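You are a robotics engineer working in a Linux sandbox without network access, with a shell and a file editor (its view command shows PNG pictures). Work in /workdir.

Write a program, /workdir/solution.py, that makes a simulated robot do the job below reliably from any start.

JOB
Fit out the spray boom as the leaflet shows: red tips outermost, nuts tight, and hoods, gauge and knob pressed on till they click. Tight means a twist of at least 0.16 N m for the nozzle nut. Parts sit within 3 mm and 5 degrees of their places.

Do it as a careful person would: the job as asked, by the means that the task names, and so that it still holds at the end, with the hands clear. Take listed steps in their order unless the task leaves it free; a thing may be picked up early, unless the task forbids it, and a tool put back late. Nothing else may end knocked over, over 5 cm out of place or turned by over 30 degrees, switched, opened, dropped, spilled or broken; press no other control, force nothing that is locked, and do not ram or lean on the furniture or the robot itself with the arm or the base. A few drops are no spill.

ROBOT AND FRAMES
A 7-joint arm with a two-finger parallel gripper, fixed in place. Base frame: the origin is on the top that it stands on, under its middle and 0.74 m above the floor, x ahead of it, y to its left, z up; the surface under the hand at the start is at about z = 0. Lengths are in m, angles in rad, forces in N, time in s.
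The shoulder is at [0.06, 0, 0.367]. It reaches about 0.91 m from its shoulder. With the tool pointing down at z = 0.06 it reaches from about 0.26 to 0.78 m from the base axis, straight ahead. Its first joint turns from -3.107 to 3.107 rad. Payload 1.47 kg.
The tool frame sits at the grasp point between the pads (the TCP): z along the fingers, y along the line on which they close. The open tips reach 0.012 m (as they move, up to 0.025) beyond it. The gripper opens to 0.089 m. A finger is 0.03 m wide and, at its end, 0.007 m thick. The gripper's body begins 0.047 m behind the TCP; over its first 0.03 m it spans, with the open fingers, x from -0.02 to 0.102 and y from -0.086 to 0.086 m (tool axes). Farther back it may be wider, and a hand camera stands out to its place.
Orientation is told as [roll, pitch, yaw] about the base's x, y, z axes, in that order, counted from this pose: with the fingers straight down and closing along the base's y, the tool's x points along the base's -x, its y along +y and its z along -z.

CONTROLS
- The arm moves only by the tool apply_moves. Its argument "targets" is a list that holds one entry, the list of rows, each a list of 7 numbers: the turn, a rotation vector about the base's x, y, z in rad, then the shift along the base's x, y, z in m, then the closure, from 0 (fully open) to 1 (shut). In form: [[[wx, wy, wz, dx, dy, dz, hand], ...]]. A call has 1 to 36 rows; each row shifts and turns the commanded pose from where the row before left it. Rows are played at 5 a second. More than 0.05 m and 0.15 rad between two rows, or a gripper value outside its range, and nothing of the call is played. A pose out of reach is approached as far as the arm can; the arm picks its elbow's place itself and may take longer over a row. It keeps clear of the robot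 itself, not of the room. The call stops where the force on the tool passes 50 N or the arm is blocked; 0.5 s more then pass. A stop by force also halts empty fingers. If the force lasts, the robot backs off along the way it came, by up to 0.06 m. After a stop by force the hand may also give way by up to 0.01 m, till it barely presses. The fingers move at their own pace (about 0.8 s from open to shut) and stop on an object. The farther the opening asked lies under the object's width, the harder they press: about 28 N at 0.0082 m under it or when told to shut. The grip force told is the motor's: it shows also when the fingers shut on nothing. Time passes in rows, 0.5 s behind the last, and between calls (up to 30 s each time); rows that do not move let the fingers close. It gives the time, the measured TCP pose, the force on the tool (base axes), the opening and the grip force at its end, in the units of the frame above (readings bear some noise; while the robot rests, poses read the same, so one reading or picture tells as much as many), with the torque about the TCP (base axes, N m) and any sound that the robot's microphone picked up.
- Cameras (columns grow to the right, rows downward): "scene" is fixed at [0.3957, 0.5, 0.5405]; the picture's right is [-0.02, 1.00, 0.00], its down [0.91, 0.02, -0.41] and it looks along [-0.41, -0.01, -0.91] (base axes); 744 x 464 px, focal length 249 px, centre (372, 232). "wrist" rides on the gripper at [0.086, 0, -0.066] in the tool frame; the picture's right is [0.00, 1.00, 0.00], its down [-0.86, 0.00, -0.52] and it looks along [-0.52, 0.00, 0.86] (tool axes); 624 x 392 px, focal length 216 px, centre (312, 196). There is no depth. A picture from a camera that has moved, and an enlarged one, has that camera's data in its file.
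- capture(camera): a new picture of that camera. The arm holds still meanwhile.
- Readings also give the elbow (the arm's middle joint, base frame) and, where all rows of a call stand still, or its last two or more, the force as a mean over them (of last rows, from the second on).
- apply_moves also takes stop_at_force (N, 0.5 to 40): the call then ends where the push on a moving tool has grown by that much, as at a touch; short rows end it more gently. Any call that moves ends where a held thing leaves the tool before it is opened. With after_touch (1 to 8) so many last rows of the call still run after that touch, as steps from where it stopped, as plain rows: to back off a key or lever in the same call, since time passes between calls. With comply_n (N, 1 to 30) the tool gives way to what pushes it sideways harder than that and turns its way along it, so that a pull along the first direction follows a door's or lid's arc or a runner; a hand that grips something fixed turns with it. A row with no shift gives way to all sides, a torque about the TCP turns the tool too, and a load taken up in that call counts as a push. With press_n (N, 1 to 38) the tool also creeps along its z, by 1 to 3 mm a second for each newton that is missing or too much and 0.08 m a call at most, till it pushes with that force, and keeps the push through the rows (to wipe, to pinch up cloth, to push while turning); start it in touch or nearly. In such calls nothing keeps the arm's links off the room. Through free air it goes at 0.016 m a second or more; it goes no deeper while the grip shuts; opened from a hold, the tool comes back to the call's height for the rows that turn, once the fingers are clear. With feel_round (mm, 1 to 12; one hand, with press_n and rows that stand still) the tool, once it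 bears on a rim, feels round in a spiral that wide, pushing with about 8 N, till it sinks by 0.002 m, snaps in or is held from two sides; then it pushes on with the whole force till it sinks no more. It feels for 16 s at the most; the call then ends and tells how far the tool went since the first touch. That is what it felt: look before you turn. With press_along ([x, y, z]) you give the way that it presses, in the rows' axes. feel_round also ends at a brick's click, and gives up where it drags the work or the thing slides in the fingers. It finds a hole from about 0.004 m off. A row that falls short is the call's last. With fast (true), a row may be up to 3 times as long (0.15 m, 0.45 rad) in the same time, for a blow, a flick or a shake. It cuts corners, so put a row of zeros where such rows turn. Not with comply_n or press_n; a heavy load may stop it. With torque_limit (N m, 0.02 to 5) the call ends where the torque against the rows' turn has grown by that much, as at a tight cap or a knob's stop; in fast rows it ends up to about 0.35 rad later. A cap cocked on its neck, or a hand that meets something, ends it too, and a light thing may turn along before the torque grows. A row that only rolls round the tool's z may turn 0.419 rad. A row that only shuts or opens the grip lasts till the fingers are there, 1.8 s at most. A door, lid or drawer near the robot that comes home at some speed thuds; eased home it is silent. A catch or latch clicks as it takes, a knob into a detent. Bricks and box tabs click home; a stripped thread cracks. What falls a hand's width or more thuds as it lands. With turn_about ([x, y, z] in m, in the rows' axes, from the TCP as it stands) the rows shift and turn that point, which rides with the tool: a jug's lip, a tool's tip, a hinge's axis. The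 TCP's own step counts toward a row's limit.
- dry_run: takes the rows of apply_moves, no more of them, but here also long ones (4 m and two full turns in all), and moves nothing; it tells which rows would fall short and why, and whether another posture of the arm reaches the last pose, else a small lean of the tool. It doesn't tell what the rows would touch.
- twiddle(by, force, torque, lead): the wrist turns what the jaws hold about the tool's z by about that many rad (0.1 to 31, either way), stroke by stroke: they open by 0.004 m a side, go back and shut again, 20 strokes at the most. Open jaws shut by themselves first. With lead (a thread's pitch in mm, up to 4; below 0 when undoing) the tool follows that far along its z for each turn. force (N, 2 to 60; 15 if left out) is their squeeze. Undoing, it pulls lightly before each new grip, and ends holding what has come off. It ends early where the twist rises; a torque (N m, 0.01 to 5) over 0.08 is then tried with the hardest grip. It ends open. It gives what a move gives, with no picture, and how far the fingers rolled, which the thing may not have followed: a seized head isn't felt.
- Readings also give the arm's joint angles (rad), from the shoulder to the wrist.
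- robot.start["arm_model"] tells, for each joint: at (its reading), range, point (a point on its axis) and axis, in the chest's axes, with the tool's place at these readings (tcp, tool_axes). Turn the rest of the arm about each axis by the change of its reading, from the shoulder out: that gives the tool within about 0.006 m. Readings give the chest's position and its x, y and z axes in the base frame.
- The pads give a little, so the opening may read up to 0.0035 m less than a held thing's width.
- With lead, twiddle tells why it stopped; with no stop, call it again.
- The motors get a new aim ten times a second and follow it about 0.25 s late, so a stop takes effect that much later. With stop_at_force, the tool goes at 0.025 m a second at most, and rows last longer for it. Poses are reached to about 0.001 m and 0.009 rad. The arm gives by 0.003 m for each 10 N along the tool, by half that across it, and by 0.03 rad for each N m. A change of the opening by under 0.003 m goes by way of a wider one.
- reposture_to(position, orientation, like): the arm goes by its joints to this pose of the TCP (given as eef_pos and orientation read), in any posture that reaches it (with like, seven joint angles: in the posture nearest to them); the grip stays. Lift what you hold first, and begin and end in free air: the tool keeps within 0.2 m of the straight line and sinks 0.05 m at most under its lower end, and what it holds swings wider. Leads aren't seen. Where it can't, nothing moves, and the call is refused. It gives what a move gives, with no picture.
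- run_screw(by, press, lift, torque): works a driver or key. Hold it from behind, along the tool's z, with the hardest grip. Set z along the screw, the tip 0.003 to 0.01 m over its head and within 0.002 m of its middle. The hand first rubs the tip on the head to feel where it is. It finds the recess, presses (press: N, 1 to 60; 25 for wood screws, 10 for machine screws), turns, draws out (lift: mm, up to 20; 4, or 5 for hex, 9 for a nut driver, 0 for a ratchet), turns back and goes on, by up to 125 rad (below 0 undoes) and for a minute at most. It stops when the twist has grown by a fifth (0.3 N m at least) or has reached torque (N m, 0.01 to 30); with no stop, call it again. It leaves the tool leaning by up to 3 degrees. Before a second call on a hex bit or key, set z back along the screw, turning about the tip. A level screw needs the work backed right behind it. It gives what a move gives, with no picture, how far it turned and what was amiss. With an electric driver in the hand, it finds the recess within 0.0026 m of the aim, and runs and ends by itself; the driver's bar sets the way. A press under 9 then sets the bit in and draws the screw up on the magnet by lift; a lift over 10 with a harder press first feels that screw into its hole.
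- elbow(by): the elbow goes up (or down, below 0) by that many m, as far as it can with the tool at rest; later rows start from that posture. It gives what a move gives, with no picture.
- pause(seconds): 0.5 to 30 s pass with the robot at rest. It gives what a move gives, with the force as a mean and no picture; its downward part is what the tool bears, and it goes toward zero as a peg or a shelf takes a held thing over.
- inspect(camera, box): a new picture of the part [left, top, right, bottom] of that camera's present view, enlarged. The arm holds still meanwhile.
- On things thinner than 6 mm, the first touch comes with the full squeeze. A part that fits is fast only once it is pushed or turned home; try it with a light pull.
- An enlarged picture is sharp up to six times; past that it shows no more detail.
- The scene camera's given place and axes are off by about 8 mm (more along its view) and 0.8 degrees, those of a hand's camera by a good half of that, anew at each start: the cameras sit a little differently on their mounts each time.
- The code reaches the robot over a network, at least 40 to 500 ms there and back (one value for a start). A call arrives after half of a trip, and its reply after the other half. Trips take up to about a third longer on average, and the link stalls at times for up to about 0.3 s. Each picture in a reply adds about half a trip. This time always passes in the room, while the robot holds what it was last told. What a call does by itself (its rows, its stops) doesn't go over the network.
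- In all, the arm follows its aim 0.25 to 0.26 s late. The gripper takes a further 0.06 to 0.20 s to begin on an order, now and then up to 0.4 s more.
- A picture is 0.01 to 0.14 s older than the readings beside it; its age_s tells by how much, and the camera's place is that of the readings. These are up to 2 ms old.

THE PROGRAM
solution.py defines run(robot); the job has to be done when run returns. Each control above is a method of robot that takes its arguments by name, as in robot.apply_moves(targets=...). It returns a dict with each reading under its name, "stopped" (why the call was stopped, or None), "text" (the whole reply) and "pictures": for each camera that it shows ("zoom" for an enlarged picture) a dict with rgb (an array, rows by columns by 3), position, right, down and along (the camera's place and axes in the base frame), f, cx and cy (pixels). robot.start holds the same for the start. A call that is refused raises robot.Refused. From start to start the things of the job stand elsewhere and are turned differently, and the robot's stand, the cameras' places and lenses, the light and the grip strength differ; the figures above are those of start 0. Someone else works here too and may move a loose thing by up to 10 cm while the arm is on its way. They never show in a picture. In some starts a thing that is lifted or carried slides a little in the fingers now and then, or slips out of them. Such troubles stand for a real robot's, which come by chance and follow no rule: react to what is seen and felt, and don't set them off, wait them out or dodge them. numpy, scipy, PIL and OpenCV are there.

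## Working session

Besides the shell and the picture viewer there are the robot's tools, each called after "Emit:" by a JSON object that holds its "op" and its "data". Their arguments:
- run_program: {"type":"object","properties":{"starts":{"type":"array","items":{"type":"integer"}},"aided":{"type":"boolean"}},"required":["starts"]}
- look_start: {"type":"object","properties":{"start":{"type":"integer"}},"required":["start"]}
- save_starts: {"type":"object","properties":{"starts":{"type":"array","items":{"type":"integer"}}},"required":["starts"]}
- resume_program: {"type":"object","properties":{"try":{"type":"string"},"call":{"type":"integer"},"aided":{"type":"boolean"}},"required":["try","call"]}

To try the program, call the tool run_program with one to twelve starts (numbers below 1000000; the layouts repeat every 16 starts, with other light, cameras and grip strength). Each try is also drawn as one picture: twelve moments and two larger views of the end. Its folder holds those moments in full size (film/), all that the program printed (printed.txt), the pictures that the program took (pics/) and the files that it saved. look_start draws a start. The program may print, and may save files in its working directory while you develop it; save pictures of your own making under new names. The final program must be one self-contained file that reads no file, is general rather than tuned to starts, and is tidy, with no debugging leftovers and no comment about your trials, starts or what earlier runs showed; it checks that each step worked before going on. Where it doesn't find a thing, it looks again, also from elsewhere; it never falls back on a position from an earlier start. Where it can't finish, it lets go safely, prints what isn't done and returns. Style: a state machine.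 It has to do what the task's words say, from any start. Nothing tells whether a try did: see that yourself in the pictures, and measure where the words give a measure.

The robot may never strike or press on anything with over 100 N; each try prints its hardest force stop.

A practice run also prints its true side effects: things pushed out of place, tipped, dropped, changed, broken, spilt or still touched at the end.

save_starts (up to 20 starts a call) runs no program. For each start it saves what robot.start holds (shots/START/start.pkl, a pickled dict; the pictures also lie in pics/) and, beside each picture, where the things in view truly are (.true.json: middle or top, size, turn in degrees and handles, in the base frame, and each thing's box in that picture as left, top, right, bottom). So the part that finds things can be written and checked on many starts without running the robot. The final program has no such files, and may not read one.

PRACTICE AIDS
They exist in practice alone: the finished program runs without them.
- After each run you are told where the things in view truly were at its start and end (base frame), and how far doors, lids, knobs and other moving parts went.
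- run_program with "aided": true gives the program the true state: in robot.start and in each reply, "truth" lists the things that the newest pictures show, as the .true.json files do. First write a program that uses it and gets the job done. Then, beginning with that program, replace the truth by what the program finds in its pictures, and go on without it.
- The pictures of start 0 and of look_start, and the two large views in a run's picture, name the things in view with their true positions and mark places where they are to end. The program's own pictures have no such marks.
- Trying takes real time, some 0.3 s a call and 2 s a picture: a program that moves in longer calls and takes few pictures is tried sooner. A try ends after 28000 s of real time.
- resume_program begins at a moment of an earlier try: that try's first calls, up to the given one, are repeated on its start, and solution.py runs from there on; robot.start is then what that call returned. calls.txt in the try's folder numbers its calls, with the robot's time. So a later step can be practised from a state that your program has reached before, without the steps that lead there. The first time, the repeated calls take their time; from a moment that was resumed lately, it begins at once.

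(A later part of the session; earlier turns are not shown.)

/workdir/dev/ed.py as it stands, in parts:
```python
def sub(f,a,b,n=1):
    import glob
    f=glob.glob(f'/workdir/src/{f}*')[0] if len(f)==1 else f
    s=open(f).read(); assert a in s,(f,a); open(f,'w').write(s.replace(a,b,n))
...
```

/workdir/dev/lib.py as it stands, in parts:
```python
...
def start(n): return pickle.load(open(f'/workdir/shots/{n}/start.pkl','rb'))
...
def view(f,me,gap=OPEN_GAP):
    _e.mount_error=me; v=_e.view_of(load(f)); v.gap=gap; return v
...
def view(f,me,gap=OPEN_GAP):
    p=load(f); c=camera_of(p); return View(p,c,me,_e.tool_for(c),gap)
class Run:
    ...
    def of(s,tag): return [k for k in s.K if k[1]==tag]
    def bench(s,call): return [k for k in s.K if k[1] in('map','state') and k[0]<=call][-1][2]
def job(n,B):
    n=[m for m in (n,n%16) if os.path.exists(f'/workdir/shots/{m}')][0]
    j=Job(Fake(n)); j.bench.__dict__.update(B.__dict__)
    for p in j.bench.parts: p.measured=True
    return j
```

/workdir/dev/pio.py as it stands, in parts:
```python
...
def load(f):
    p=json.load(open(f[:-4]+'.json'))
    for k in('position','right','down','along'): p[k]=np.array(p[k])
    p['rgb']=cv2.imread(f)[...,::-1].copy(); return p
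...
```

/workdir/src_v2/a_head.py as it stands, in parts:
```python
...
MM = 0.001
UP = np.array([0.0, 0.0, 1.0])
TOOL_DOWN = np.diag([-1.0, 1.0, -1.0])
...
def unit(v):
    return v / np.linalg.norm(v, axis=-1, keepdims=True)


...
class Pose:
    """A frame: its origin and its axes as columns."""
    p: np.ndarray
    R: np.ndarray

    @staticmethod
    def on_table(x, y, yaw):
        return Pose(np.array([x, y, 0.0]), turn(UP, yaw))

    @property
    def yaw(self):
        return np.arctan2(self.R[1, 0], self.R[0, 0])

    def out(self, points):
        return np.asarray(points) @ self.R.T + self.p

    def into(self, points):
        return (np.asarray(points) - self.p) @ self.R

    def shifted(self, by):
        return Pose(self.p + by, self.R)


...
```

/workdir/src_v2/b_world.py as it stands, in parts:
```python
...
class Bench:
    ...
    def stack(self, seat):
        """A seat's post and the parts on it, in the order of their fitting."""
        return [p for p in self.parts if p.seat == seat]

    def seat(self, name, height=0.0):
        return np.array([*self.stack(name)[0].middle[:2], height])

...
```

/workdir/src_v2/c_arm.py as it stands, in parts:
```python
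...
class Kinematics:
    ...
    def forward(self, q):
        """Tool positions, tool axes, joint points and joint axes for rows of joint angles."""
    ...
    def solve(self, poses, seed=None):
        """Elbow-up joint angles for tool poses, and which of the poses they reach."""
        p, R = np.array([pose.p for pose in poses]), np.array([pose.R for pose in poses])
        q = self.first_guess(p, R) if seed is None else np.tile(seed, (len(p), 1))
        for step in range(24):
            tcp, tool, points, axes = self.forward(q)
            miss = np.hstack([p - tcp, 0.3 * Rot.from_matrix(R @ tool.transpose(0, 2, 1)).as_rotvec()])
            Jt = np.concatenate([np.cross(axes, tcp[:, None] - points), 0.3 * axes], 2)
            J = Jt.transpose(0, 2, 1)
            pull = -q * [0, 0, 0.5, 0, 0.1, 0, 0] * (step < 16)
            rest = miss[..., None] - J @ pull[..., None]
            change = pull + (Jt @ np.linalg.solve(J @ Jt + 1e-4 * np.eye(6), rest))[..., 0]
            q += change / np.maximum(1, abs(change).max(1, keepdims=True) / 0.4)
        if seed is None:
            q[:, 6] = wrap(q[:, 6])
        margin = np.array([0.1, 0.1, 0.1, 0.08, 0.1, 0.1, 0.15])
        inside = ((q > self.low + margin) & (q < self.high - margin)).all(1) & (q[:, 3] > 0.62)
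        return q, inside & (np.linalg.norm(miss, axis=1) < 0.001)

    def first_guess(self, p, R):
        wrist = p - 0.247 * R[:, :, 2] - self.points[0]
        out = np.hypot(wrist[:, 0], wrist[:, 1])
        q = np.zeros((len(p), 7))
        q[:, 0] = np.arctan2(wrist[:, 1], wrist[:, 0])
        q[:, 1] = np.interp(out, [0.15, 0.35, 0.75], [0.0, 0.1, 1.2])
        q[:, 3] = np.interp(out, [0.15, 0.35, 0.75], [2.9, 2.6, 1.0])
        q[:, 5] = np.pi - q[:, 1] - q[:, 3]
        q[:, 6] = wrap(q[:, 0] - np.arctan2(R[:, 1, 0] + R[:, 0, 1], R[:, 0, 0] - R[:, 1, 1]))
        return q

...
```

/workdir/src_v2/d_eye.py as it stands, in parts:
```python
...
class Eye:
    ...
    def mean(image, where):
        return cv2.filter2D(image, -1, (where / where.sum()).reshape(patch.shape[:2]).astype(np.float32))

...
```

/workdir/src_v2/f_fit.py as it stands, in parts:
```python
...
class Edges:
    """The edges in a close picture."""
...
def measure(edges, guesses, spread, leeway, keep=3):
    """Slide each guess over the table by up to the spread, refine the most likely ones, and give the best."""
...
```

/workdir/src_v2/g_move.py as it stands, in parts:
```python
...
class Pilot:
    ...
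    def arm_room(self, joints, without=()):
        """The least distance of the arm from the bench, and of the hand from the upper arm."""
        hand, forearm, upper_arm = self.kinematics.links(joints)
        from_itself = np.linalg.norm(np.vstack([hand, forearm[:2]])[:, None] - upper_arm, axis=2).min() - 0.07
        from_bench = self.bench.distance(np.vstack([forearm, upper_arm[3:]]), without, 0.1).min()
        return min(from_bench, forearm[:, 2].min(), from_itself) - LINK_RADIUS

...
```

```bash
cd /workdir && cat src/j_job.py dev/dbg.py dev/lib.py dev/ed.py dev/mk.sh
```

```text
# ---------------------------------------------------------------- the job

NOZZLE_SEATS = [f"nozzle {n}" for n in (1, 2, 3, 4)]
LEAFLET = {STRAINER: NOZZLE_SEATS, RED_TIP: NOZZLE_SEATS[::3], BLUE_TIP: NOZZLE_SEATS[1:3], NUT: NOZZLE_SEATS,
           HOOD: NOZZLE_SEATS, GAUGE: ["tee"], KNOB: ["tap"]}
STEPS = [(kind, seat) for kind, seats in LEAFLET.items() for seat in seats]
ATTEMPTS_PER_STEP = 14
SQUEEZE = 0.008         # how far under a part's width the fingers are asked to close
FEATHER_TOUCH, LIGHT_TOUCH, FIRM_TOUCH, SNAP_FORCE = 2.5, 4, 8, 25
NUT_TORQUE, NUT_PITCH = 0.25, 2
NUDGES = [0.55 * MM * np.sqrt(n) * level(2.4 * n) for n in range(12)]   # a widening spiral


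class Job:
    """The state machine: each state is a method that gives the next one."""

    def __init__(self, robot):
        self.scene = robot.start["pictures"]["scene"]
        self.bench = Bench()
        self.arm = Arm(robot)
        self.eye = Eye(robot, self.arm)
        self.pilot = Pilot(self.arm, self.eye, self.bench, Kinematics(robot.start))
        self.scout = Scout(self.eye, self.pilot, self.bench)
        self.planner = Planner(self.pilot)
        self.done = set()
        self.attempts = 0       # since the last step was done
        self.inspections = 0
        self.kind = self.part = self.goal = self.hold = self.stance = None
        self.last_seen = None   # where a part went missing

    def run(self):
        state = self.locate
        while state:
            DEBUG("==", state.__name__)
            try:
                state = state()
            except (Slipped, Unable) as trouble:
                DEBUG("TROUBLE", repr(trouble), self.arm.pose.p, self.arm.gap)
                DEBUG_PRINT(state.__name__, self.part and self.part.kind.name, repr(trouble))
                self.attempts += 1
                state = None if state == self.finish else self.finish if self.attempts > ATTEMPTS_PER_STEP else self.recover
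        missing = [f"{kind.name} on {seat}" for kind, seat in STEPS if (kind, seat) not in self.done]
        print("Not done: " + ", ".join(missing) if missing else "The boom is fitted out.")

    def open_seats(self, kind):
        return [seat for seat in LEAFLET[kind] if (kind, seat) not in self.done]

    def seated(self, kind, seat, foot):
        return Part(kind, self.bench.seat(seat, foot + kind.height / 2), seat=seat)

    def hover(self, stance):
        """Go to above a stance, and make sure that the way down is in reach."""
        pose = stance.pose.shifted(sum(stance.way))
        (joints,), (reached,) = self.pilot.kinematics.solve([pose])
        self.stance = stance
        if reached:
            self.pilot.travel(pose, joints, self.hold.part if self.arm.holding else None)
            self.arm.line(pose)
        if not reached or not self.arm.can_follow(stance.pose):
            raise Unable("the place is out of reach")

    def descend(self, short=0.0):
        """Go gently down to the stance, or to so much above it; tells whether something was touched on the way."""
        pose, way = self.stance.pose, self.stance.way
        poses = [pose.shifted(shift) for shift in (*way[:-1], short * UP)]
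        return any(self.arm.line(pose, step=0.004, touch=LIGHT_TOUCH) for pose in poses)

    def rise(self):
        for shift in self.stance.way if self.stance else [HOVER * UP]:
            self.arm.line(self.arm.aim.shifted(shift), step=0.01)

    # ---- getting to know the bench

    def locate(self):
        """Find the boom, and calibrate the hand camera on the rack beside it."""
        self.arm.line(self.arm.aim.shifted(max(0, 0.34 - self.arm.aim.p[2]) * UP), step=0.03)
        if not self.scout.find_boom(self.scene):
            raise Unable("the boom is not to be seen")
        for place, along, roll in (((-0.115, 0.1), 0.1, 2.4), ((-0.03, 0.16), 0.08, 0.8),
                                   ((-0.115, 0.05), 0.12, -0.8), ((-0.1, 0.14), 0.06, -2.4)):
            self.scout.views += self.scout.look_from([*place, 0.24], [-0.115, along, 0], roll)
        if self.scout.calibrate() < 3:
            raise Unable("the rack is not to be seen")
        self.scout.table = table_colour(self.scout.views, self.bench)
        return self.survey

    def survey(self):
        """Find the leaflet and the loose parts, and measure the seats."""
        bench, scout = self.bench, self.scout
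        views = scout.look_from([0.06, 0.15, 0.36], [0.1, 0.15, 0]) + scout.look_from([0.06, -0.1, 0.36], [0.1, -0.15, 0])
        bench.leaflet = find_leaflet(views, bench) if views else None
        scout.views += views
        self.last_seen = bench.boom.out([-0.1, 0, 0])
        scout.search(self.last_seen, lambda covered: covered > 0.25 and all(len(bench.loose(k)) >= k.count for k in KINDS),
                     seen_already=list(scout.views))
        scout.calibrate()
        for seat in SEATS:
            scout.measure_seat(seat, scout.from_two_sides(bench.stack(seat)[0]))
        DEBUG_KEEP("map", bench, self.eye.mount_error, scout.table)
        return self.choose

    # ---- getting a part

    def choose(self):
        """Take the leaflet's next step."""
        DEBUG_STATE(self)
        self.kind = next((kind for kind in LEAFLET if self.open_seats(kind)), None)
        self.attempts += 1
        self.hold, self.stance, self.arm.sounds = None, None, ""
        if self.attempts > ATTEMPTS_PER_STEP:
            return self.finish
        if self.kind is None:
            return self.inspect
        DEBUG("STEP", self.kind.name, self.open_seats(self.kind), self.attempts)
        for seat in self.open_seats(self.kind):
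            self.part = self.bench.stack(seat)[-1]
            if self.part.kind is self.kind:
                return self.examine_seat
        return self.examine if self.bench.loose(self.kind) else self.search

    def search(self):
        """Look for a missing part, from another height each time."""
        self.scout.search(self.last_seen, lambda _: self.bench.loose(self.kind), (0.3, 0.22)[self.attempts % 2])
        if not self.bench.loose(self.kind):
            self.attempts += 4
        return self.choose

    def examine(self):
        """Measure the step's parts, take the most awkward one while most seats are open, and measure its neighbours."""
        def measure_all(parts):
            for part in parts:
                if not part.measured and part in self.bench.parts and not self.scout.study(part):
                    self.forget(part)

        measure_all(self.bench.loose(self.kind))
        self.part = part = min((part for part in self.bench.loose(self.kind) if part.measured), default=None,
                               key=lambda part: 2 * part.failures - part.tilt)
        if part:
            measure_all([other for other in self.bench.loose()
                         if np.linalg.norm(other.middle - part.middle) < other.kind.span + part.kind.span + 0.025])
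        return self.plan if part in self.bench.parts and part.measured else self.choose

    def forget(self, part):
        DEBUG_PRINT("forget", part.kind.name, part.middle.round(3))
        self.last_seen = part.middle
        if part in self.bench.parts:
            self.bench.parts.remove(part)

    def plan(self):
        """Plan the part's way to a seat; failing that, to open table; failing that, move what is in the way."""
        part, kind, planner = self.part, self.kind, self.planner
        goals = [self.seated(kind, seat, max(kind.home, kind.rim - 0.012)) for seat in self.open_seats(kind)]

        def moves():
            yield from product([part], sorted(goals, key=lambda goal: np.linalg.norm(goal.middle - part.middle)))
            rests = list(planner.resting_places(part))
            if part.tilt > 0.2:
                yield from ((part, rest) for rest in rests if rest.tilt < 0.01 or planner.leads_on(part, rest, goals))
            for other in planner.in_the_way(part, goals + rests[::4]):
                if other.measured or self.scout.study(other):
                    yield from product([other], planner.resting_places(other))
            yield from product([part], rests)

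        for self.part, self.goal in moves():
            if plan := planner.plan(self.part, self.goal):
                self.hold, self.stance = plan
                DEBUG_PLAN(self)
                return self.approach
        part.failures, part.measured = part.failures + 1, False
        raise Unable("no way to grip the part")

    def approach(self):
        """Go to above the part, and see that it and the things round it are still where they were."""
        part, stance, planned = self.part, self.stance, self.part.middle
        self.arm.grip(stance.opening)
        self.hover(stance)
        part.measured = self.scout.confirm(part, STANDING if part.tilt < 0.01 else freedom(1, 0.2, 0.02))
        self.scout.take_stock(self.eye.look())
        stance.pose = stance.pose.shifted(part.middle - planned)
        if not part.measured or self.planner.spare_room(stance.pose, stance.opening, [part]) < -0.15:
            DEBUG_PRINT("changed", part.kind.name, part.measured)
            return self.choose
        return self.pick

    def pick(self):
        """Close the fingers on the part and lift it."""
        arm, part, stance, width = self.arm, self.part, self.stance, self.hold.width
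        if self.descend() and np.linalg.norm(arm.pose.p - stance.pose.p) > 2 * MM:
            raise Unable("something is under the fingers")
        arm.settle(stance.pose, 0.7 * MM)
        DEBUG("pick miss", (arm.pose.p - stance.pose.p) * 1000)
        arm.grip(width - SQUEEZE)
        DEBUG("gap", arm.gap, width, (arm.pose.p - stance.pose.p) * 1000)
        if not -0.0035 < arm.gap - width < 0.0015:
            raise Unable("the part is not between the fingers")
        held = part.within(arm.pose)
        axis = unit(np.array([held.axis[0], self.hold.part.axis[1], held.axis[2]]))
        self.hold.part = Part(part.kind, held.middle * [1, 0, 1], axis)
        self.bench.parts.remove(part)
        arm.holding = width
        self.rise()
        return self.carry

    # ---- fitting it

    def carry(self):
        """Take the part to above its goal."""
        stance = self.planner.stance(self.goal, self.hold.squared())
        if stance is None:
            raise Unable("no room for the hand")
        if self.goal.seat:
            top = self.bench.stack(self.goal.seat)[-1]
            stance.way = [(top.at(top.kind.height) - self.goal.at(0)) * UP + (0.022 + self.kind.radius) * UP]
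        self.hover(stance)
        return self.align if self.goal.seat else self.set_down

    def align(self):
        """See how the part sits in the fingers and where the seat is, and bring them in line."""
        arm, goal = self.arm, self.goal
        guess = self.hold.part.out_of(arm.pose)
        top = self.bench.stack(goal.seat)[-1]
        view = self.eye.look_at((guess.middle + top.middle) / 2, guess.kind.span + 0.025)
        DEBUG_HELD(self, guess)
        leeway = freedom(1.5, 0.2, 0.02)
        fit, score = measure([Edges(view, self.bench, [])], [guess], 0.006, leeway)
        DEBUG("in hand", (fit.middle - guess.middle) @ arm.pose.R * 1000, np.degrees(fit.axis @ arm.pose.R - guess.axis @ arm.pose.R), score, DEBUG_TRUTH(fit))
        DEBUG_KEEP("held", fit, [Edges(view, self.bench, [])], score, guess)
        self.bench.parts.append(guess)
        self.scout.measure_seat(goal.seat, [Edges(view, self.bench, [top])])
        self.bench.parts.remove(guess)
        goal.middle = self.bench.seat(goal.seat, goal.middle[2])
        axes = self.stance.pose.R
        self.stance.pose = Pose(goal.middle - axes @ self.hold.squared().part.middle, axes)
        return self.insert

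    def insert(self):
        """Lower the part into its seat; where it catches on the rim, try again a little aside."""
        arm, kind, pose = self.arm, self.kind, self.stance.pose
        top = self.bench.stack(self.goal.seat)[-1]

        def foot(tool):
            return tool.out(self.hold.part.at(0))[2]

        def foot_to(height, step, force):
            return arm.line(pose.shifted((height - foot(pose)) * UP), step=step, touch=force)

        foot_to(top.at(top.kind.height)[2] + 0.008, 0.004, LIGHT_TOUCH)
        for nudge in NUDGES:
            pose = self.stance.pose.shifted(nudge)
            foot_to(kind.rim + 0.0025, 0.002, FEATHER_TOUCH)
            foot_to(kind.rim - 0.0035, 0.0006, FEATHER_TOUCH)
            DEBUG("foot", foot(arm.pose), (arm.pose.p - self.stance.pose.p)[:2] * 1000, arm.reply["force"])
            if foot(arm.pose) < kind.rim - 1.4 * MM:
                break
        else:
            raise Unable("the part does not go in")
        DEBUG_NUDGE(kind, nudge)
        if kind.fitting == "snap":
            foot_to(kind.home - 0.010, 0.002, SNAP_FORCE)
        else:
            foot_to(kind.home - 0.002, 0.0015, LIGHT_TOUCH)
        DEBUG("foot", foot(arm.pose), arm.reply["force"])
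        return self.release

    def set_down(self):
        self.descend(short=0.008)
        self.arm.line(self.stance.pose.shifted(-0.001 * UP), step=0.001, touch=LIGHT_TOUCH)
        return self.release

    def release(self):
        part = self.part
        part.become(self.hold.part.out_of(self.arm.pose), measured=False)
        part.seat = self.goal.seat
        self.bench.parts.append(part)
        self.hold = None
        self.arm.let_go(self.stance.opening)
        self.rise()
        return self.check if part.seat else self.choose

    def check(self):
        """A quick look whether the part has stayed on its seat."""
        home = self.seated(self.kind, self.part.seat, self.kind.home)
        return self.judge if self.scout.confirm(self.part, freedom(0.7, 2, 0.02), [home]) else self.examine_seat

    def examine_seat(self):
        if self.scout.study_on_seat(self.part):
            return self.judge
        self.forget(self.part)
        return self.choose

    def judge(self):
        """A part that sits square is made fast; one that is only perched counts as loose again."""
        part, kind = self.part, self.part.kind
        offset = part.at(0) - self.bench.seat(part.seat, kind.rim)
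        DEBUG("judge", offset * 1000, np.degrees(part.tilt))
        if np.linalg.norm(offset[:2]) > 0.004 or offset[2] > 0.002 or part.tilt > 0.17:
            DEBUG_PRINT("perched", kind.name)
            part.seat = None
            return self.choose
        part.become(self.seated(kind, part.seat, max(kind.home, part.at(0)[2])))
        return self.tighten if kind.fitting == "screw" else self.accept if "snap" in self.arm.sounds else self.press

    def stand_over(self, hold):
        """Go to above the seated part, for this hold on it."""
        stance = self.planner.stance(self.part, hold)
        if stance is None:
            raise Unable("no room for the hand")
        self.hover(stance)
        return stance

    def tighten(self):
        arm = self.arm
        stance = self.stand_over(holds(self.part.kind, 0, 0.0)[0])
        arm.grip(stance.opening)
        if self.descend():
            raise Unable("something is under the fingers")
        arm.settle(stance.pose, 0.6 * MM)
        tight = any(arm.screw(26, NUT_TORQUE, NUT_PITCH) for _ in range(3))
        arm.aim = Pose(arm.pose.p, turn(UP, arm.pose.yaw + np.pi) @ TOOL_DOWN)
        self.rise()
        if not tight:
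            raise Unable("the nut does not get tight")
        return self.press

    def press(self):
        """Press the part home with the finger ends, and feel how high it then stands."""
        arm, part, kind = self.arm, self.part, self.part.kind
        gap = 0.002 if kind.fitting == "push" else kind.bands[0, 2] - 0.0095
        stance = self.stand_over(Hold(Part(kind, (finger_reach(gap) + kind.height / 2 + 0.012) * UP, -UP), gap))
        arm.grip(gap)
        home = kind.home + kind.height + finger_reach(gap)
        if not self.descend():
            arm.line(Pose(np.r_[stance.pose.p[:2], home - 0.011], stance.pose.R), step=0.002,
                     touch=SNAP_FORCE if kind.fitting == "snap" else FIRM_TOUCH)
        proud = arm.pose.p[2] - home
        DEBUG("proud", proud * 1000, arm.reply["force"])
        self.rise()
        if abs(proud) > 0.002:
            raise Unable("the part is not at its height")
        return self.accept

    def accept(self):
        self.part.become(self.seated(self.kind, self.part.seat, self.kind.home))
        self.done.add((self.kind, self.part.seat))
        self.attempts = 0
        return self.choose

    # ---- trouble, and the end

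    def recover(self):
        """Get clear after trouble. A part that is still held is put on open table."""
        arm = self.arm
        if self.stance:
            self.planner.failed.append(self.stance.pose)
        if not arm.holding and self.hold:
            if self.part in self.bench.parts:
                self.part.failures, self.part.measured = self.part.failures + 1, False
            else:
                self.last_seen = arm.pose.p
                if self.goal.seat and np.linalg.norm((arm.pose.p - self.goal.middle)[:2]) < 0.04:
                    self.bench.parts.append(self.goal)
            arm.grip(self.hold.width + 0.008)
            self.hold = None
        if arm.pose.p[2] < 0.17:
            self.rise()
        if not arm.holding:
            return self.choose if self.last_seen is not None else self.locate
        self.hold.askew = 0
        rests = self.planner.resting_places(self.hold.part.out_of(arm.pose))
        self.goal = next((rest for rest in rests if self.planner.stance(rest, self.hold)), self.goal)
        return self.carry

    def inspect(self):
        """A last look at every seat."""
        for seat in SEATS:
            top = self.bench.stack(seat)[-1]
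            if self.pilot.watch(top, 0.21, (0.5, 0.3)) and not self.scout.confirm(top, STANDING):
                self.done.discard((top.kind, seat))
        self.inspections += 1
        return self.finish if len(self.done) == len(STEPS) or self.inspections > 2 else self.choose

    def finish(self):
        """Put down what may still be held, and take the hand away."""
        arm = self.arm
        if arm.holding:
            arm.line(arm.aim.shifted(-arm.aim.p[2] * UP), step=0.004, touch=LIGHT_TOUCH)
            arm.let_go(arm.holding + 0.01)
        arm.line(arm.aim.shifted(max(0, 0.22 - arm.aim.p[2]) * UP))
        return None


def run(robot):
    robot = DEBUG_ROBOT(robot)
    Job(robot).run()
import time as _time, pickle as _pickle, os as _os
np.set_printoptions(suppress=True, linewidth=200, precision=4)
_OFFLINE=_os.path.exists('/workdir/dev') and _os.getcwd()=='/workdir'
_STATE={'t':0,'calls':0}
def DEBUG(*a):
    a=[round(float(x),4) if isinstance(x,(float,np.floating)) else x for x in a]
    if _OFFLINE: print('  #',*a)
    else:
        with open('log.txt','a') as f: print(f"[{_STATE['calls']} {_STATE['t']:.0f}]",*a,file=f)
def DEBUG_KEEP(*a):
    if not _OFFLINE:
        with open('keep.pkl','ab') as f: _pickle.dump((_STATE['calls'],*[_plain(x) for x in a]),f)
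def _plain(x):
    if isinstance(x,Part): return dict(kind=[n for n,v in globals().items() if v is x.kind][0],middle=x.middle,axis=x.axis,seat=x.seat)
    if isinstance(x,Pose): return dict(p=x.p,R=x.R)
    if isinstance(x,Bench): return dict(boom=_plain(x.boom),leaflet=_plain(x.leaflet),parts=_plain(x.parts))
    if isinstance(x,Edges): return x.view.n
    if isinstance(x,(list,tuple)): return [_plain(y) for y in x]
    return x
class DEBUG_ROBOT:
    def __init__(s,r): s.r=r; s.start=r.start; s.Refused=r.Refused
    def __getattr__(s,n):
        def f(**k):
            _STATE['calls']+=1
            r=getattr(s.r,n)(**k); _STATE['t']=r.get('t',_STATE['t'])
            for p in (r.get('pictures') or {}).values(): p['call']=_STATE['pics']=_STATE.get('pics',0)+1
            if r.get('pictures'): _STATE['truth']=r.get('truth')
            if r.get('heard') or (r.get('stopped') and 'stop_at_force' not in k): DEBUG('  >',n,r.get('stopped'),r.get('heard'))
            return r
        return f
def DEBUG_TRUTH(part):
    t=_STATE.get('truth') or []
    if isinstance(t,dict): t=t.get('things',[])
    t=[x for x in t if 'centre' in x and getattr(part.kind,'name','?').split()[-1] in x['name']]
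    if not t: return ''
    x=min(t,key=lambda x:np.linalg.norm(part.middle-x['centre']))
    return f"err {((part.middle-x['centre'])*1000).round(1)} tilt {np.degrees(part.tilt):.0f}/{x['tilt']}"
def DEBUG_VIEW(v,p):
    v.n=p.get('call')
    if v.n: DEBUG_KEEP('pic',v.n,v.told,v.tool,v.gap,_STATE.get('truth'))
def DEBUG_PRINT(*a):
    DEBUG('!!',*a); print(f"[{_STATE['calls']}]",*a)
def DEBUG_STATE(j):
    DEBUG_KEEP('state',j.bench,j.eye.mount_error,j.scout.table,[STEPS.index(s) for s in j.done])
def DEBUG_PLAN(j):
    h,s=j.hold,j.stance; a=h.part.axis
    DEBUG(f"PLAN {j.part.kind.name} -> {j.goal.seat or j.goal.middle} tilt {np.degrees(j.part.tilt):.0f}->{np.degrees(j.goal.tilt):.0f} slant {np.degrees(np.arctan2(a[0],-a[2])):.0f} foot {(h.part.at(0)-[0,0,finger_reach(h.width)]).round(4)*1e3} hc {h.cost:.2f} lean {np.degrees(np.arccos(-s.pose.R[2,2])):.0f} play {(s.opening-h.width)*1e3:.0f} cost {s.cost:.2f}")
    if not j.goal.seat: DEBUG_PRINT('relocate',j.part.kind.name,round(np.degrees(j.part.tilt)),round(np.degrees(j.goal.tilt)))
def DEBUG_HELD(j,g):
    t=_STATE.get('truth') or []
    if isinstance(t,dict): t=t.get('things',[])
    t=[x for x in t if 'centre' in x and g.kind.name.split()[-1] in x['name']]
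    if t:
        x=min(t,key=lambda x:np.linalg.norm(g.middle-x['centre'])); d=(x['centre']-g.middle)@j.arm.pose.R*1000
        DEBUG('HELD true-guess (tool)',d.round(1),'tilt',x['tilt'])
        if np.linalg.norm(d)>1.8 or abs(x['tilt']-np.degrees(g.tilt))>3: DEBUG_PRINT('held off',g.kind.name,d.round(1),x['tilt'])
def DEBUG_NUDGE(k,n):
    i=round((np.linalg.norm(n)/.00055)**2)
    if i>1: DEBUG_PRINT('nudges',k.name,i)
import sys,glob,json,pickle,os,time
sys.path.insert(0,'/workdir/dev')
from pio import load,save
_src=sorted(glob.glob('/workdir/src/*.py'))
for _f in [_src[0],'/workdir/dev/dbg.py']+_src[1:]:
    exec(compile(open(_f).read(),_f,'exec'),globals())
def start(n): return pickle.load(open(f'/workdir/shots/{n}/start.pkl','rb'))
def yaw_of(f): return np.arctan2(f.R[1,0],f.R[0,0])
NAMES={'gauze strainer':STRAINER,'red spray tip':RED_TIP,'blue spray tip':BLUE_TIP,'nozzle nut':NUT,'drift hood':HOOD,'pressure gauge':GAUGE}
def truth(n):
    out=[]
    for d in os.listdir('/workdir/shots'):
        if int(d)%16!=n%16: continue
        for f in glob.glob(f'/workdir/shots/{d}/pics/*.true.json'):
            for t in json.load(open(f))['things']:
                k=NAMES.get(t['name'],KNOB if 'knob' in t['name'] else None)
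                if k and not any(p.kind is k and np.linalg.norm(p.middle-t['centre'])<.004 for p in out):
                    p=Part(k,np.array(t['centre'])); p.t=t; out.append(p)
    return out
class Fake:
    def __init__(s,n): s.start=start(n)
_e=Eye(Fake(0),Arm(Fake(0)))
def view(f,me,gap=OPEN_GAP):
    _e.mount_error=me; v=_e.view_of(load(f)); v.gap=gap; return v
def survey(d):
    c=np.load(d+'/cal.npy'); return [view(f,c[:6]) for f in sorted(glob.glob(d+'/pics/*wrist.png'))],Pose.on_table(*c[6:]),c[:6]
SURVEYS={int(x[:-8].split('start')[1]):x[:-8] for x in sorted(glob.glob('/workdir/runs/01[01]_*/cal.npy'))}
def draw(v,parts,size=300,text='',zoom=1.35):
    p=parts[0]; c=v.pixels(p.middle); h=zoom*p.kind.span*v.f/v.camera.into(p.middle)[2]; k=size/2/h
    im=cv2.warpAffine(v.rgb,np.array([[k,0,size/2-k*c[0]],[0,k,size/2-k*c[1]]]),(size,size),flags=cv2.INTER_CUBIC)
    im=(255*(im/255.)**.75).astype('u1')
    for p,col in zip(parts,[(255,0,255),(0,255,255)]):
        for u in (v.pixels(outline(p,v.camera.p)[0])-c)*k+size/2: cv2.circle(im,tuple((u*16).round().astype(int).tolist()),10,col,-1,cv2.LINE_AA,4)
    cv2.putText(im,text,(2,13),0,.45,(0,0,0),3); cv2.putText(im,text,(2,13),0,.45,(255,255,0)); return im
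def sheet(tiles,cols=6,f='v/a.png'):
    tiles=tiles+[tiles[0]*0]*(-len(tiles)%cols); save(f,np.vstack([np.hstack(tiles[i:i+cols]) for i in range(0,len(tiles),cols)]))
def unplain(x):
    if isinstance(x,list): return [unplain(y) for y in x]
    if isinstance(x,dict):
        if 'kind' in x: return Part(globals()[x['kind']],x['middle'],x['axis'],x['seat'])
        if 'R' in x: return Pose(x['p'],x['R'])
        if 'boom' in x:
            b=Bench(); b.boom,b.leaflet,b.parts=unplain(x['boom']),unplain(x['leaflet']),unplain(x['parts']); return b
    return x
def keep(d):
    out=[]
    with open(d+'/keep.pkl','rb') as f:
        while True:
            try: out.append(unplain(list(pickle.load(f))))
            except EOFError: return out
def pics(d): return [None]+sorted([f for f in glob.glob(d+'/pics/*.png') if '/000_' not in f],key=lambda f:int(os.path.basename(f).split('_')[0]))
def kname(k): return [n for n,v in globals().items() if v is k][0]

def view(f,me,gap=OPEN_GAP):
    p=load(f); c=camera_of(p); return View(p,c,me,_e.tool_for(c),gap)
class Run:
    def __init__(s,d):
        s.d=d; s.K=keep(d); s.P=pics(d); s.pic={k[2]:k for k in s.K if k[1]=='pic'}
        m=[k for k in s.K if k[1]=='map'][0]; s.B,s.me,s.table=m[2:5]
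    def view(s,n):
        k=s.pic[n]; v=View(load(s.P[n]),k[3],s.me,k[4],k[5]); t=k[6] or []
        v.truth=t.get('things',[]) if isinstance(t,dict) else t; v.n=n; v.call=k[0]; return v
    def of(s,tag): return [k for k in s.K if k[1]==tag]
    def bench(s,call): return [k for k in s.K if k[1] in('map','state') and k[0]<=call][-1][2]
def job(n,B):
    n=[m for m in (n,n%16) if os.path.exists(f'/workdir/shots/{m}')][0]
    j=Job(Fake(n)); j.bench.__dict__.update(B.__dict__)
    for p in j.bench.parts: p.measured=True
    return j
def sub(f,a,b,n=1):
    import glob
    f=glob.glob(f'/workdir/src/{f}*')[0] if len(f)==1 else f
    s=open(f).read(); assert a in s,(f,a); open(f,'w').write(s.replace(a,b,n))
def cut(f,a,b,new):
    import glob
    f=glob.glob(f'/workdir/src/{f}*')[0] if len(f)==1 else f
    s=open(f).read(); i=s.index(a); j=s.index(b,i+1) if b else len(s); open(f,'w').write(s[:i]+new+s[j:])
#!/bin/bash
# usage: mk.sh [extra.py]  -> debug build
cd /workdir; cat src/a_head.py dev/dbg.py src/[b-z]_*.py $1 > solution.py; python -m py_compile solution.py
```

```bash
cd /workdir && cat dev/t25.py; cat dev/t23.py; cat dev/t26.py; ls runs | tail -14; df -h . | tail -1
```

```text
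from lib import *
for n in (104,105):
    r=Run(f'runs/017_start{n}'); j=job(n,r.bench(9999)); P=j.planner; pil=j.pilot
    part=j.seated(STRAINER,'nozzle 1',.047); j.bench.parts=[p for p in j.bench.parts if not(p.kind is STRAINER and np.linalg.norm(p.middle-part.middle)<.02)]
    h=Hold(Part(STRAINER,(finger_reach(.002)+.0125+.012)*UP,-UP),.002)
    ps=P.postures(part,h.part); print(n,len(ps))
    for R,q,c in ps[:40:8]:
        pose=Pose(part.middle-R@h.part.middle,R)
        print(q[0].round(2),q[1][3].round(2),P.spare_room(pose,.014,[part]),[round(float(pil.arm_room(x)),4) for x in q],pil.can_leave(pose.shifted(.05*UP),q[1],.014))
    if not ps:
        R=tool_round(part,h.part,0); print(pil.kinematics.solve([Pose(part.middle-R@h.part.middle+z*UP,R) for z in (-.03,0,.05)]))
from lib import *
for d in ('runs/013_start41','runs/013_start19'):
    j=job(int(d[-2:]),keep(d)[0][2]); j.kind=RED_TIP
    j.part=min(j.bench.loose(RED_TIP),key=lambda p:np.linalg.norm(p.middle)); t=time.time(); j.plan(); print(time.time()-t)
    if j.part.kind is not RED_TIP:
        j.part.become(j.goal); j.part=min(j.bench.loose(RED_TIP),key=lambda p:np.linalg.norm(p.middle)); j.plan()
    print(j.pilot.kinematics.solve([j.stance.pose]))
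import re,glob,numpy as np,sys
np.set_printoptions(suppress=True,precision=2,linewidth=200)
D={}
def nums(s): return [float(x) for x in re.findall(r'-?\d+\.?\d*(?:e-?\d+)?',s)]
for f in sorted(glob.glob(sys.argv[1]+'/log.txt')):
    for l in open(f):
        l=l.split('] ',1)[-1]
        if l.startswith('PLAN'): k=l[5:].split(' ->')[0].split()[-1]; nf=0
        if l.startswith('HELD'): t=nums(l); D.setdefault((k,'true-guess'),[]).append(t[:3])
        if l.startswith('in hand'):
            v=nums(l); D.setdefault((k,'fit-guess,score'),[]).append(v[:3]+v[6:7])
        if l.startswith('foot'):
            v=nums(l)
            if len(v)>4: nf+=1; D.setdefault((k,'miss'),[]).append(v[1:3])
            else: D.setdefault((k,'tries,foot'),[]).append([nf,v[0]*1e3])
        if l.startswith('proud'): D.setdefault((k,'proud'),[]).append(nums(l)[:1])
        if l.startswith('judge'): v=nums(l); D.setdefault((k,'judge'),[]).append([np.hypot(*v[:2]),v[2],v[3]])
        if l.startswith('gap'): v=nums(l); D.setdefault((k,'gap'),[]).append([(v[0]-v[1])*1e3])
for k in sorted(D): a=np.array(D[k]); print(*k,len(a),'mean',a.mean(0),'sd',a.std(0),'min',a.min(0),'max',a.max(0))
015_start7
016_start9
017_start100
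017_start101
017_start103
017_start104
017_start105
017_start107
017_start110
017_start111
017_start96
017_start97
017_start98
017_start99
/dev/vda        252G  2.6G   79G   4% /
```

```bash
cd /workdir && grep -h refused runs/017_*/log.txt | cut -c1-170; grep -n -i "50 N\|force" runs/017_start97/calls.txt | grep -v stop_at_force | head; head -c 1500 runs/017_start97/calls.txt; python - <<'E'
import pickle
s=pickle.load(open('/workdir/shots/0/start.pkl','rb')); print(s['arm_model'])
E
```

```text
[20 25] refused [-0.726 -0.195 -0.063  2.531 -0.044  0.492 -0.246] [-1.2771 -0.8095  0.0276  2.9516 -0.1447  0.7021 -0.1105]
[11 16] refused [ 0.288 -0.007 -0.023  2.445 -0.017  0.939  0.653] [ 0.043  -0.331  -0.0409  3.07    1.5524  0.3434 -2.2498]
[39 54] refused [-1.333 -0.435  0.007  2.641 -0.25   1.047  2.128] [-1.2764 -0.8287  0.0265  2.8795 -0.2087  1.2127  2.14  ]
[266 358] refused [-0.108 -0.478 -0.017  2.723  0.003  0.913  0.623] [ 0.3679  0.7494 -0.0675  2.7808 -1.4371  1.4706 -2.7647]
[34 54] refused [ 0.028  0.077  0.061  2.218  0.026  0.604 -0.105] [-1.4185 -0.7279  0.0231  2.8194 -0.183   1.2128  2.3409]
[42 72] refused [-1.522 -0.737  0.122  2.822 -0.119  1.208  2.279] [-1.3909 -0.859   0.0215  2.8837 -0.1737  1.2827  2.3503]
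[46 74] refused [-1.527 -0.866  0.154  2.882 -0.08   1.271  2.257] [-1.45   -1.1768  0.0083  2.9756 -0.0601  1.4729  0.4677]
[26 34] refused [ 1.768 -0.571 -0.031  2.758  0.278  0.974 -1.733] [-2.9491  0.0633 -0.0065  2.3759 -0.4555  1.31    1.6731]
[41 62] refused [-1.574  0.335 -1.408  2.396 -0.178  1.211  1.419] [ 1.6491  0.1332 -0.001   1.9666 -0.0254  0.7985  0.0924]
[55 93] refused [-1.349 -0.436 -0.049  2.611  0.098  1.073 -0.209] [-1.464  -1.1874 -0.012   2.9825  0.0844  1.4579 -0.2461]
[60 97] refused [-1.541 -1.183  0.056  2.978  0.14   1.468 -0.312] [-1.4163 -0.7849 -0.0083  2.826   0.1002  1.2122 -0.2299]
[243 318] refused [ 0.871 -0.257  0.016  2.791  0.009  0.606 -2.086] [ 1.5682  1.385  -0.1556  0.972  -0.9151  1.9964  2.4376]
[28 43] refused [-1.351 -0.372 -0.002  2.574 -0.199  1.115  2.414] [-1.3163 -0.7507  0.0191  2.8282 -0.1677  1.2439  2.4298]
[39 57] refused [ 0.785 -0.035  0.03   2.351  0.024  0.579 -0.08 ] [-2.9439  0.0662 -0.0067  2.3724 -0.4533  1.3123  1.6763]
[52 80] refused [-1.538  0.483 -1.454  2.393 -0.042  1.196  1.288] [ 1.7885 -0.13    0.0005  2.361  -0.0297  1.2879 -0.6156]
[263 408] refused [-1.312 -0.38  -0.089  3.018  0.419  0.543 -1.932] [-1.6884 -0.3215 -0.0565  3.0695  0.861   0.7725 -1.189 ]
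1 1.0 s apply_moves
2 5.7 s reposture_to
3 6.5 s apply_moves
4 6.7 s capture
5 11.6 s reposture_to
6 12.5 s apply_moves
7 12.7 s capture
8 15.5 s reposture_to
9 16.4 s apply_moves
10 16.5 s capture
11 21.2 s reposture_to
12 22.1 s apply_moves
13 22.2 s capture
14 24.4 s reposture_to
15 25.3 s apply_moves
16 25.4 s capture
17 29.0 s reposture_to
18 29.8 s apply_moves
19 30.0 s capture
20 32.3 s reposture_to
21 33.1 s apply_moves
22 33.3 s capture
23 37.0 s reposture_to
24 37.8 s apply_moves
25 38.0 s capture
26 39.9 s reposture_to
27 43.3 s reposture_to
28 45.2 s apply_moves
29 46.1 s apply_moves
30 46.2 s capture
31 47.9 s reposture_to
32 52.9 s reposture_to
33 53.8 s apply_moves
34 53.9 s capture
35 56.4 s reposture_to
36 57.3 s apply_moves
37 57.4 s capture
38 60.9 s apply_moves
39 63.0 s apply_moves
40 65.0 s apply_moves
41 67.1 s apply_moves
42 69.1 s apply_moves
43 71.2 s apply_moves
44 73.2 s apply_moves
45 75.3 s apply_moves
46 77.4 s apply_moves
47 79.4 s apply_moves
48 80.3 s apply_moves
49 80.4 s capture
50 83.4 s apply_moves
51 85.8 s apply_moves
52 88.3 s apply_moves
53 90.8 s apply_moves
54 93.2 s apply_moves
55 95.7 s apply_moves
56 98.1 s apply_moves
57 100.6 s apply_moves
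58 103.1 s apply_moves
59 103.9 s apply_moves
60 104.1 s capture
61 106.2 s reposture_to
62 107.0 s apply_moves
63 107.2 s capture
64 110.7 s reposture_to
65 111.5 s apply_moves
66 111.7 s inspect
67 113.9 s reposture_to
68 114.7 s apply_moves
69 114.9 s inspect
70 117.0 s reposture_to
71 117{'at': [1.53013, -0.00227, 0.10385, 2.13105, 0.00017, 1.01299, -1.50762], 'range': [[-3.05433, 3.05433], [-2.02458, 2.05949], [-3.05433, 3.05433], [-0.05236, 3.15905], [-3.05433, 3.05433], [-1.65806, 3.10669], [-3.05433, 3.05433]], 'point': [[0.06, 0.0, 0.0], [0.06, 0.0, 0.0], [0.06, -0.0007, 0.293], [0.0567, 0.0517, 0.2932], [0.0357, 0.3826, 0.1776], [0.0357, 0.3826, 0.1776], [0.031, 0.4585, 0.0806]], 'axis': [[0.0, 0.0, 1.0], [-0.9992, 0.0407, 0.0], [-0.0001, -0.0023, 1.0], [-0.998, -0.0632, -0.0002], [-0.0535, 0.8467, -0.5294], [-0.998, -0.0631, -0.0002], [0.0002, 0.0, -1.0]], 'slides': [False, False, False, False, False, False, False], 'tcp': [0.031, 0.4585, -0.0692], 'tool_axes': [[-1.0, 0.0001, -0.0002], [0.0001, 1.0, 0.0], [0.0002, 0.0, -1.0]]}
```

```bash
cd /workdir/dev && python - <<'E'
from ed import *
sub('c','''            pull = -q * [0, 0, 0.5, 0, 0.1, 0, 0] * (step < 16)
''','''            pull = self.easier(q) * (step < 16)
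''')
sub('c','''    def first_guess(self, p, R):''','''    @staticmethod
    def easier(q):
        """A step toward an easier posture: in one plane, but with the wrist aside where the elbow is folded tight."""
        step = -q * [0, 0, 0.5, 0, 0.1, 0, 0]
        step[:, 4] += np.copysign(3 * np.maximum(0, q[:, 3] - 2.9), q[:, 4] + 0.01)
        return step

    def first_guess(self, p, R):''')
E
cd .. && python dev/t25.py
```

```text
104 73
[-0.19 -0.25  0.68  3.07  0.53  0.31 -0.03] 3.05 1 [0.05, 0.0253] True
[-0.19 -0.25  0.68  3.07  0.53  0.31 -0.34] 3.05 1 [0.05, 0.0252] True
[-0.19 -0.25  0.68  3.07  0.53  0.31 -0.66] 3.05 1 [0.05, 0.0252] True
[-0.19 -0.25  0.68  3.07  0.53  0.31 -0.97] 3.05 1 [0.05, 0.0252] True
[-0.19 -0.25  0.68  3.07  0.53  0.31 -1.29] 3.05 1 [0.05, 0.0252] True
105 0
(array([[-0.8298, -0.0648,  0.6525,  3.1339,  0.585 ,  0.0713, -0.7621],
       [-0.991 , -0.4127,  0.9495,  3.1219,  0.9138,  0.4246, -0.9519],
       [-1.0258, -0.9081,  0.9462,  3.1006,  0.9211,  0.9326, -0.9844]]), array([False, False, False]))
```

```bash
cd /workdir && cat > dev/t27.py <<'E'
from lib import *
for n in (104,105):
    r=Run(f'runs/017_start{n}'); j=job(n,r.bench(9999)); K=j.pilot.kinematics
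    s=j.bench.seat('nozzle 1'); print(n,s,np.linalg.norm((s-K.points[0])[:2]),K.points[0])
    for z in (.08,.1,.15):
        pose=Pose(s+z*UP,TOOL_DOWN); q=K.solve([pose])[0][0]
        for j5 in (0,.4,.8,1.2,1.6,2,2.4):
            def f(x):
                t,R,_,_=K.forward(x[None]); return np.r_[t[0]-pose.p,.3*Rot.from_matrix(R[0]@pose.R.T).as_rotvec(),x[4]-j5]
            o=least_squares(f,q); q=o.x; print(z,q.round(2),round(o.cost,6),round(j.pilot.arm_room(q),3))
for n in range(16):
    t=[x for f in glob.glob(f'shots/{n}/pics/*.true.json') for x in json.load(open(f))['things'] if 'boom' in x['name'] and 'cradle' not in x['name']]
    if t: print(n,t[0].get('centre'),t[0].get('turn'), start(n)['chest position'])
E
python dev/t27.py
```

```text
104 [0.2801 0.0699 0.    ] 0.2305620233389336 [0.0603 0.0001 0.367 ]
0.08 [ 0.3  -0.02  0.    3.07  0.    0.09 -2.83] 0.0 0.049
0.08 [-0.86 -0.04  1.31  3.06  0.4   0.1  -3.1 ] 0.0 0.047
0.08 [-1.15 -0.11  1.72  3.02  0.8   0.15 -3.37] 0.0 0.05
0.08 [-1.11 -0.29  1.77  2.97  1.2   0.31 -3.65] 0.0 0.05
0.08 [-0.91 -1.03  1.73  2.93  1.6   1.01 -3.81] 0.0 -0.017
0.08 [-0.65 -2.08  1.92  2.97  2.    2.01 -3.61] 0.0 -0.067
0.08 [-0.31 -2.47  2.31  3.03  2.4   2.39 -3.33] 0.0 -0.048
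0.1 [ 0.31 -0.16  0.    3.08 -0.    0.22 -2.83] 0.0 0.05
0.1 [-0.11 -0.17  0.55  3.07  0.4   0.23 -3.09] 0.0 0.05
0.1 [-0.53 -0.24  1.1   3.04  0.8   0.31 -3.36] 0.0 0.05
0.1 [-0.8  -0.5   1.47  2.98  1.2   0.54 -3.62] 0.0 0.023
0.1 [-0.82 -1.35  1.64  2.95  1.6   1.34 -3.76] 0.0 -0.046
0.1 [-0.63 -2.28  1.89  2.99  2.    2.23 -3.59] 0.0 -0.061
0.1 [-0.31 -2.61  2.29  3.04  2.4   2.54 -3.32] 0.0 -0.062
0.15 [ 0.31 -0.47  0.    3.08 -0.    0.54  3.45] 0.0 0.05
0.15 [-0.01 -0.5   0.45  3.07  0.4   0.57  3.19] 0.0 0.05
0.15 [-0.36 -0.63  0.91  3.03  0.8   0.71  2.92] 0.0 -0.01
0.15 [-0.67 -1.05  1.28  2.98  1.2   1.11  2.65] 0.0 -0.062
0.15 [-0.87 -2.12  1.48  2.94  1.6   2.12  2.5 ] 0.0 -0.026
0.15 [-0.89 -2.8   1.59  2.98  2.    2.76  2.69] 0.0 -0.059
0.15 [-0.65 -2.99  1.94  3.04  2.4   2.92  2.96] 0.0 -0.08
105 [ 0.2476 -0.078   0.    ] 0.2031466485372857 [0.0601 0.0001 0.3671]
0.08 [-0.39 -0.08  0.    3.16  0.    0.06  2.75] 0.0 0.021
0.08 [-0.6  -0.08  0.36  3.15  0.4   0.07  2.5 ] 0.0 0.029
0.08 [-1.13 -0.09  1.02  3.11  0.8   0.11  2.24] 0.0 0.043
0.08 [-1.55 -0.22  1.56  3.06  1.2   0.24  1.96] 0.0 0.05
0.08 [-1.5  -0.9   1.7   3.02  1.6   0.89  1.8 ] 0.0 0.05
0.08 [-1.22 -1.96  1.97  3.07  2.    1.93  2.  ] 0.0 0.006
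0.08 [-0.89 -2.32  2.39  3.12  2.4   2.31  2.28] 0.0 -0.035
0.1 [-0.39 -0.26 -0.    3.18 -0.    0.22  2.75] 0.0 0.03
0.1 [-0.6  -0.26  0.36  3.17  0.4   0.24  2.51] 0.0 0.038
0.1 [-0.91 -0.29  0.82  3.13  0.8   0.3   2.26] 0.0 0.049
0.1 [-1.27 -0.49  1.31  3.08  1.2   0.51  2.  ] 0.0 0.05
0.1 [-1.38 -1.28  1.63  3.05  1.6   1.28  1.86] 0.0 0.05
0.1 [-1.17 -2.19  1.96  3.09  2.    2.17  2.04] 0.0 -0.011
0.1 [-0.85 -2.48  2.4   3.14  2.4   2.48  2.3 ] 0.0 -0.048
0.15 [-0.39 -0.64 -0.    3.17 -0.    0.61  2.75] 0.0 0.03
0.15 [-0.62 -0.66  0.39  3.16  0.4   0.64  2.51] 0.0 -0.008
0.15 [-0.91 -0.76  0.81  3.12  0.8   0.77  2.25] 0.0 0.002
0.15 [-1.23 -1.15  1.23  3.07  1.2   1.18  1.98] 0.0 0.044
0.15 [-1.44 -2.2   1.52  3.04  1.6   2.2   1.84] 0.0 -0.005
0.15 [-1.3  -2.82  1.83  3.08  2.    2.8   2.02] 0.0 -0.066
0.15 [-0.89 -2.95  2.36  3.13  2.4   2.94  2.29] 0.0 -0.087
```

```bash
cd /workdir && for x in 98:148 100:240 104:214 110:744; do n=${x%:*}; c=${x#*:}; grep -B12 "^\[$c " runs/017_start$n/log.txt | grep PLAN | cut -c1-120; grep -A9 "^\[$c .*HELD" runs/017_start$n/log.txt | grep -E "HELD|in hand|foot" | cut -c1-170; done; grep -h "  >" runs/017_*/log.txt | sed 's/^[^>]*>//; s/[0-9.]\+/N/g' | sort | uniq -c | cut -c1-200
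```

```text
[135 206] PLAN strainer -> nozzle 4 tilt 0->0 slant 0 foot [ 0.   0.  18.6] hc 0.04 lean 0 play 12 cost 0.00
[148 224] HELD true-guess (tool) [ 0.3 -0.  -2.9] tilt 0
[148 224] in hand [-1.6641 -0.0827  0.02  ] [-0.1417 -0.4103  0.0014] 0.5868 err [-1.9 -0.5 -2.9] tilt 0/0
[151 232] foot 0.0633 [-0.0658 -0.0318] [1.2, -0.2, -0.3]
[152 235] foot 0.049 [-0.3, -0.4, 0.8]
[225 271] PLAN red tip -> nozzle 4 tilt 104->0 slant 102 foot [-26.   0.  -5.] hc 2.76 lean 2 play 12 cost 0.42
[240 300] HELD true-guess (tool) [-2.5 -0.4  0.3] tilt 13
[240 300] in hand [-0.0574  0.3135 -1.8142] [ 0.039   0.1712 -0.1949] 0.58 err [0.5 2.2 2.5] tilt 12/13
[243 306] foot 0.071 [-0.1167 -0.0766] [-0.1, 0.1, 0.4]
[245 309] foot 0.0707 [-0.7167  0.2234] [-0.6, 0.5, 2.3]
[247 313] foot 0.0708 [ 0.0833 -0.4766] [0.5, 0.4, 1.2]
[249 316] foot 0.0708 [0.3833 0.9234] [-0.8, -0.3, -0.3]
[201 258] PLAN strainer -> nozzle 2 tilt 0->0 slant 0 foot [ 0.   0.  18.6] hc 0.04 lean 0 play 12 cost 0.37
[214 273] HELD true-guess (tool) [ 2.3  0.6 -0.1] tilt 1
[214 273] in hand [ 1.5891 -0.2297  0.047 ] [-0.2389  0.2956  0.0005] 0.757 err [-1.   0.1 -0.1] tilt 0/1
[217 278] foot 0.0661 [-0.168  -0.3413] [0.0, 0.3, 1.6]
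[219 281] foot 0.0666 [0.132  0.9587] [-0.3, 0.1, 0.8]
[221 285] foot 0.065 [-0.368  -1.3413] [-0.5, -0.4, 0.2]
[729 1286] PLAN knob -> tap tilt 0->0 slant 0 foot [6.  0.  8.5] hc 0.32 lean 0 play 12 cost 0.25
[744 1305] HELD true-guess (tool) [ 1.6  0.1 -0.8] tilt 6
[744 1305] in hand [ 0.1523 -0.1773  0.0194] [-0.6888 -0.0527  0.0055] 0.6218 err [-1.2  0.8 -0.8] tilt 1/6
[747 1311] foot 0.0645 [ 0.1948 -0.1409] [-0.1, 0.7, 2.0]
[749 1314] foot 0.0629 [-1.1052  0.8591] [-0.7, -0.3, 0.4]
[750 1316] foot 0.0528 [-7.7, 3.3, 18.0]
     56  apply_moves None snap
      4  apply_moves stopped in row N: the force on the tool changed by as much as was asked; the commanded pose now lies on the row's line, as far along as the tool got snap
      7  apply_moves stopped in row N: the held thing left the tool; the commanded pose is now the measured one None
     40  twiddle the twist at the wrist rose to the torque asked for None
```

```bash
cd /workdir && cat > dev/t28.py <<'E'
from lib import *
D={}
for d in sorted(glob.glob('runs/017_*')):
    r=Run(d)
    for k in r.of('held'):
        v=r.view(k[3][0]); g=k[5]; B=r.bench(k[0]); R=v.tool.R
        t=[x for x in v.truth if 'centre' in x and g.kind.name.split()[-1] in x['name']]
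        if not t: continue
        x=min(t,key=lambda x:np.linalg.norm(g.middle-x['centre'])); tr=np.array(x['centre'])
        if np.linalg.norm(tr-g.middle)>.01: continue
        ray=unit(g.middle-v.camera.p); n=np.cross(R[:,1],ray); A=np.stack([n,R[:,1],ray])
        fr=np.zeros((4,6)); fr[:3,:3]=A*np.array([[2],[.7],[6]])*MM; fr[3,3:]=R[:,1]*.03
        B.parts=[p for p in B.parts if p.seat]
        fit,s=measure([Edges(v,B,[])],[g],.004,fr)
        D.setdefault(g.kind.name,[]).append([*(A@(fit.middle-tr)*1e3),np.degrees(np.cross(g.axis,fit.axis)@R[:,1]),s])
for k,a in D.items(): a=np.array(a); print(k,len(a),'mean',a.mean(0).round(2),'sd',a.std(0).round(2),'range ray',a[:,2].min().round(1),a[:,2].max().round(1))
E
python dev/t28.py
```

```text
strainer 48 mean [-0.09  0.06  2.67 -0.04  0.68] sd [0.43 0.43 1.   0.3  0.05] range ray 0.6 4.8
red tip 20 mean [ 0.04  0.13  1.52 -0.15  0.79] sd [0.3  0.42 0.88 0.48 0.04] range ray 0.1 3.4
blue tip 20 mean [-0.03 -0.04  1.1  -0.17  0.79] sd [0.4  0.37 0.52 0.34 0.03] range ray -0.1 2.1
nut 40 mean [-0.54 -0.1   3.1  -0.31  0.73] sd [0.37 0.6  0.8  0.79 0.05] range ray 0.4 4.2
hood 40 mean [-0.08  0.03 -0.33  0.07  0.88] sd [0.32 0.4  0.41 0.14 0.03] range ray -1.1 0.6
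gauge 8 mean [-0.07 -0.07  0.18 -0.79  0.76] sd [0.31 0.27 0.35 0.35 0.04] range ray -0.4 0.6
knob 3 mean [-0.18  0.3   1.18  0.16  0.67] sd [0.29 0.54 1.22 0.73 0.05] range ray -0.1 2.8
```

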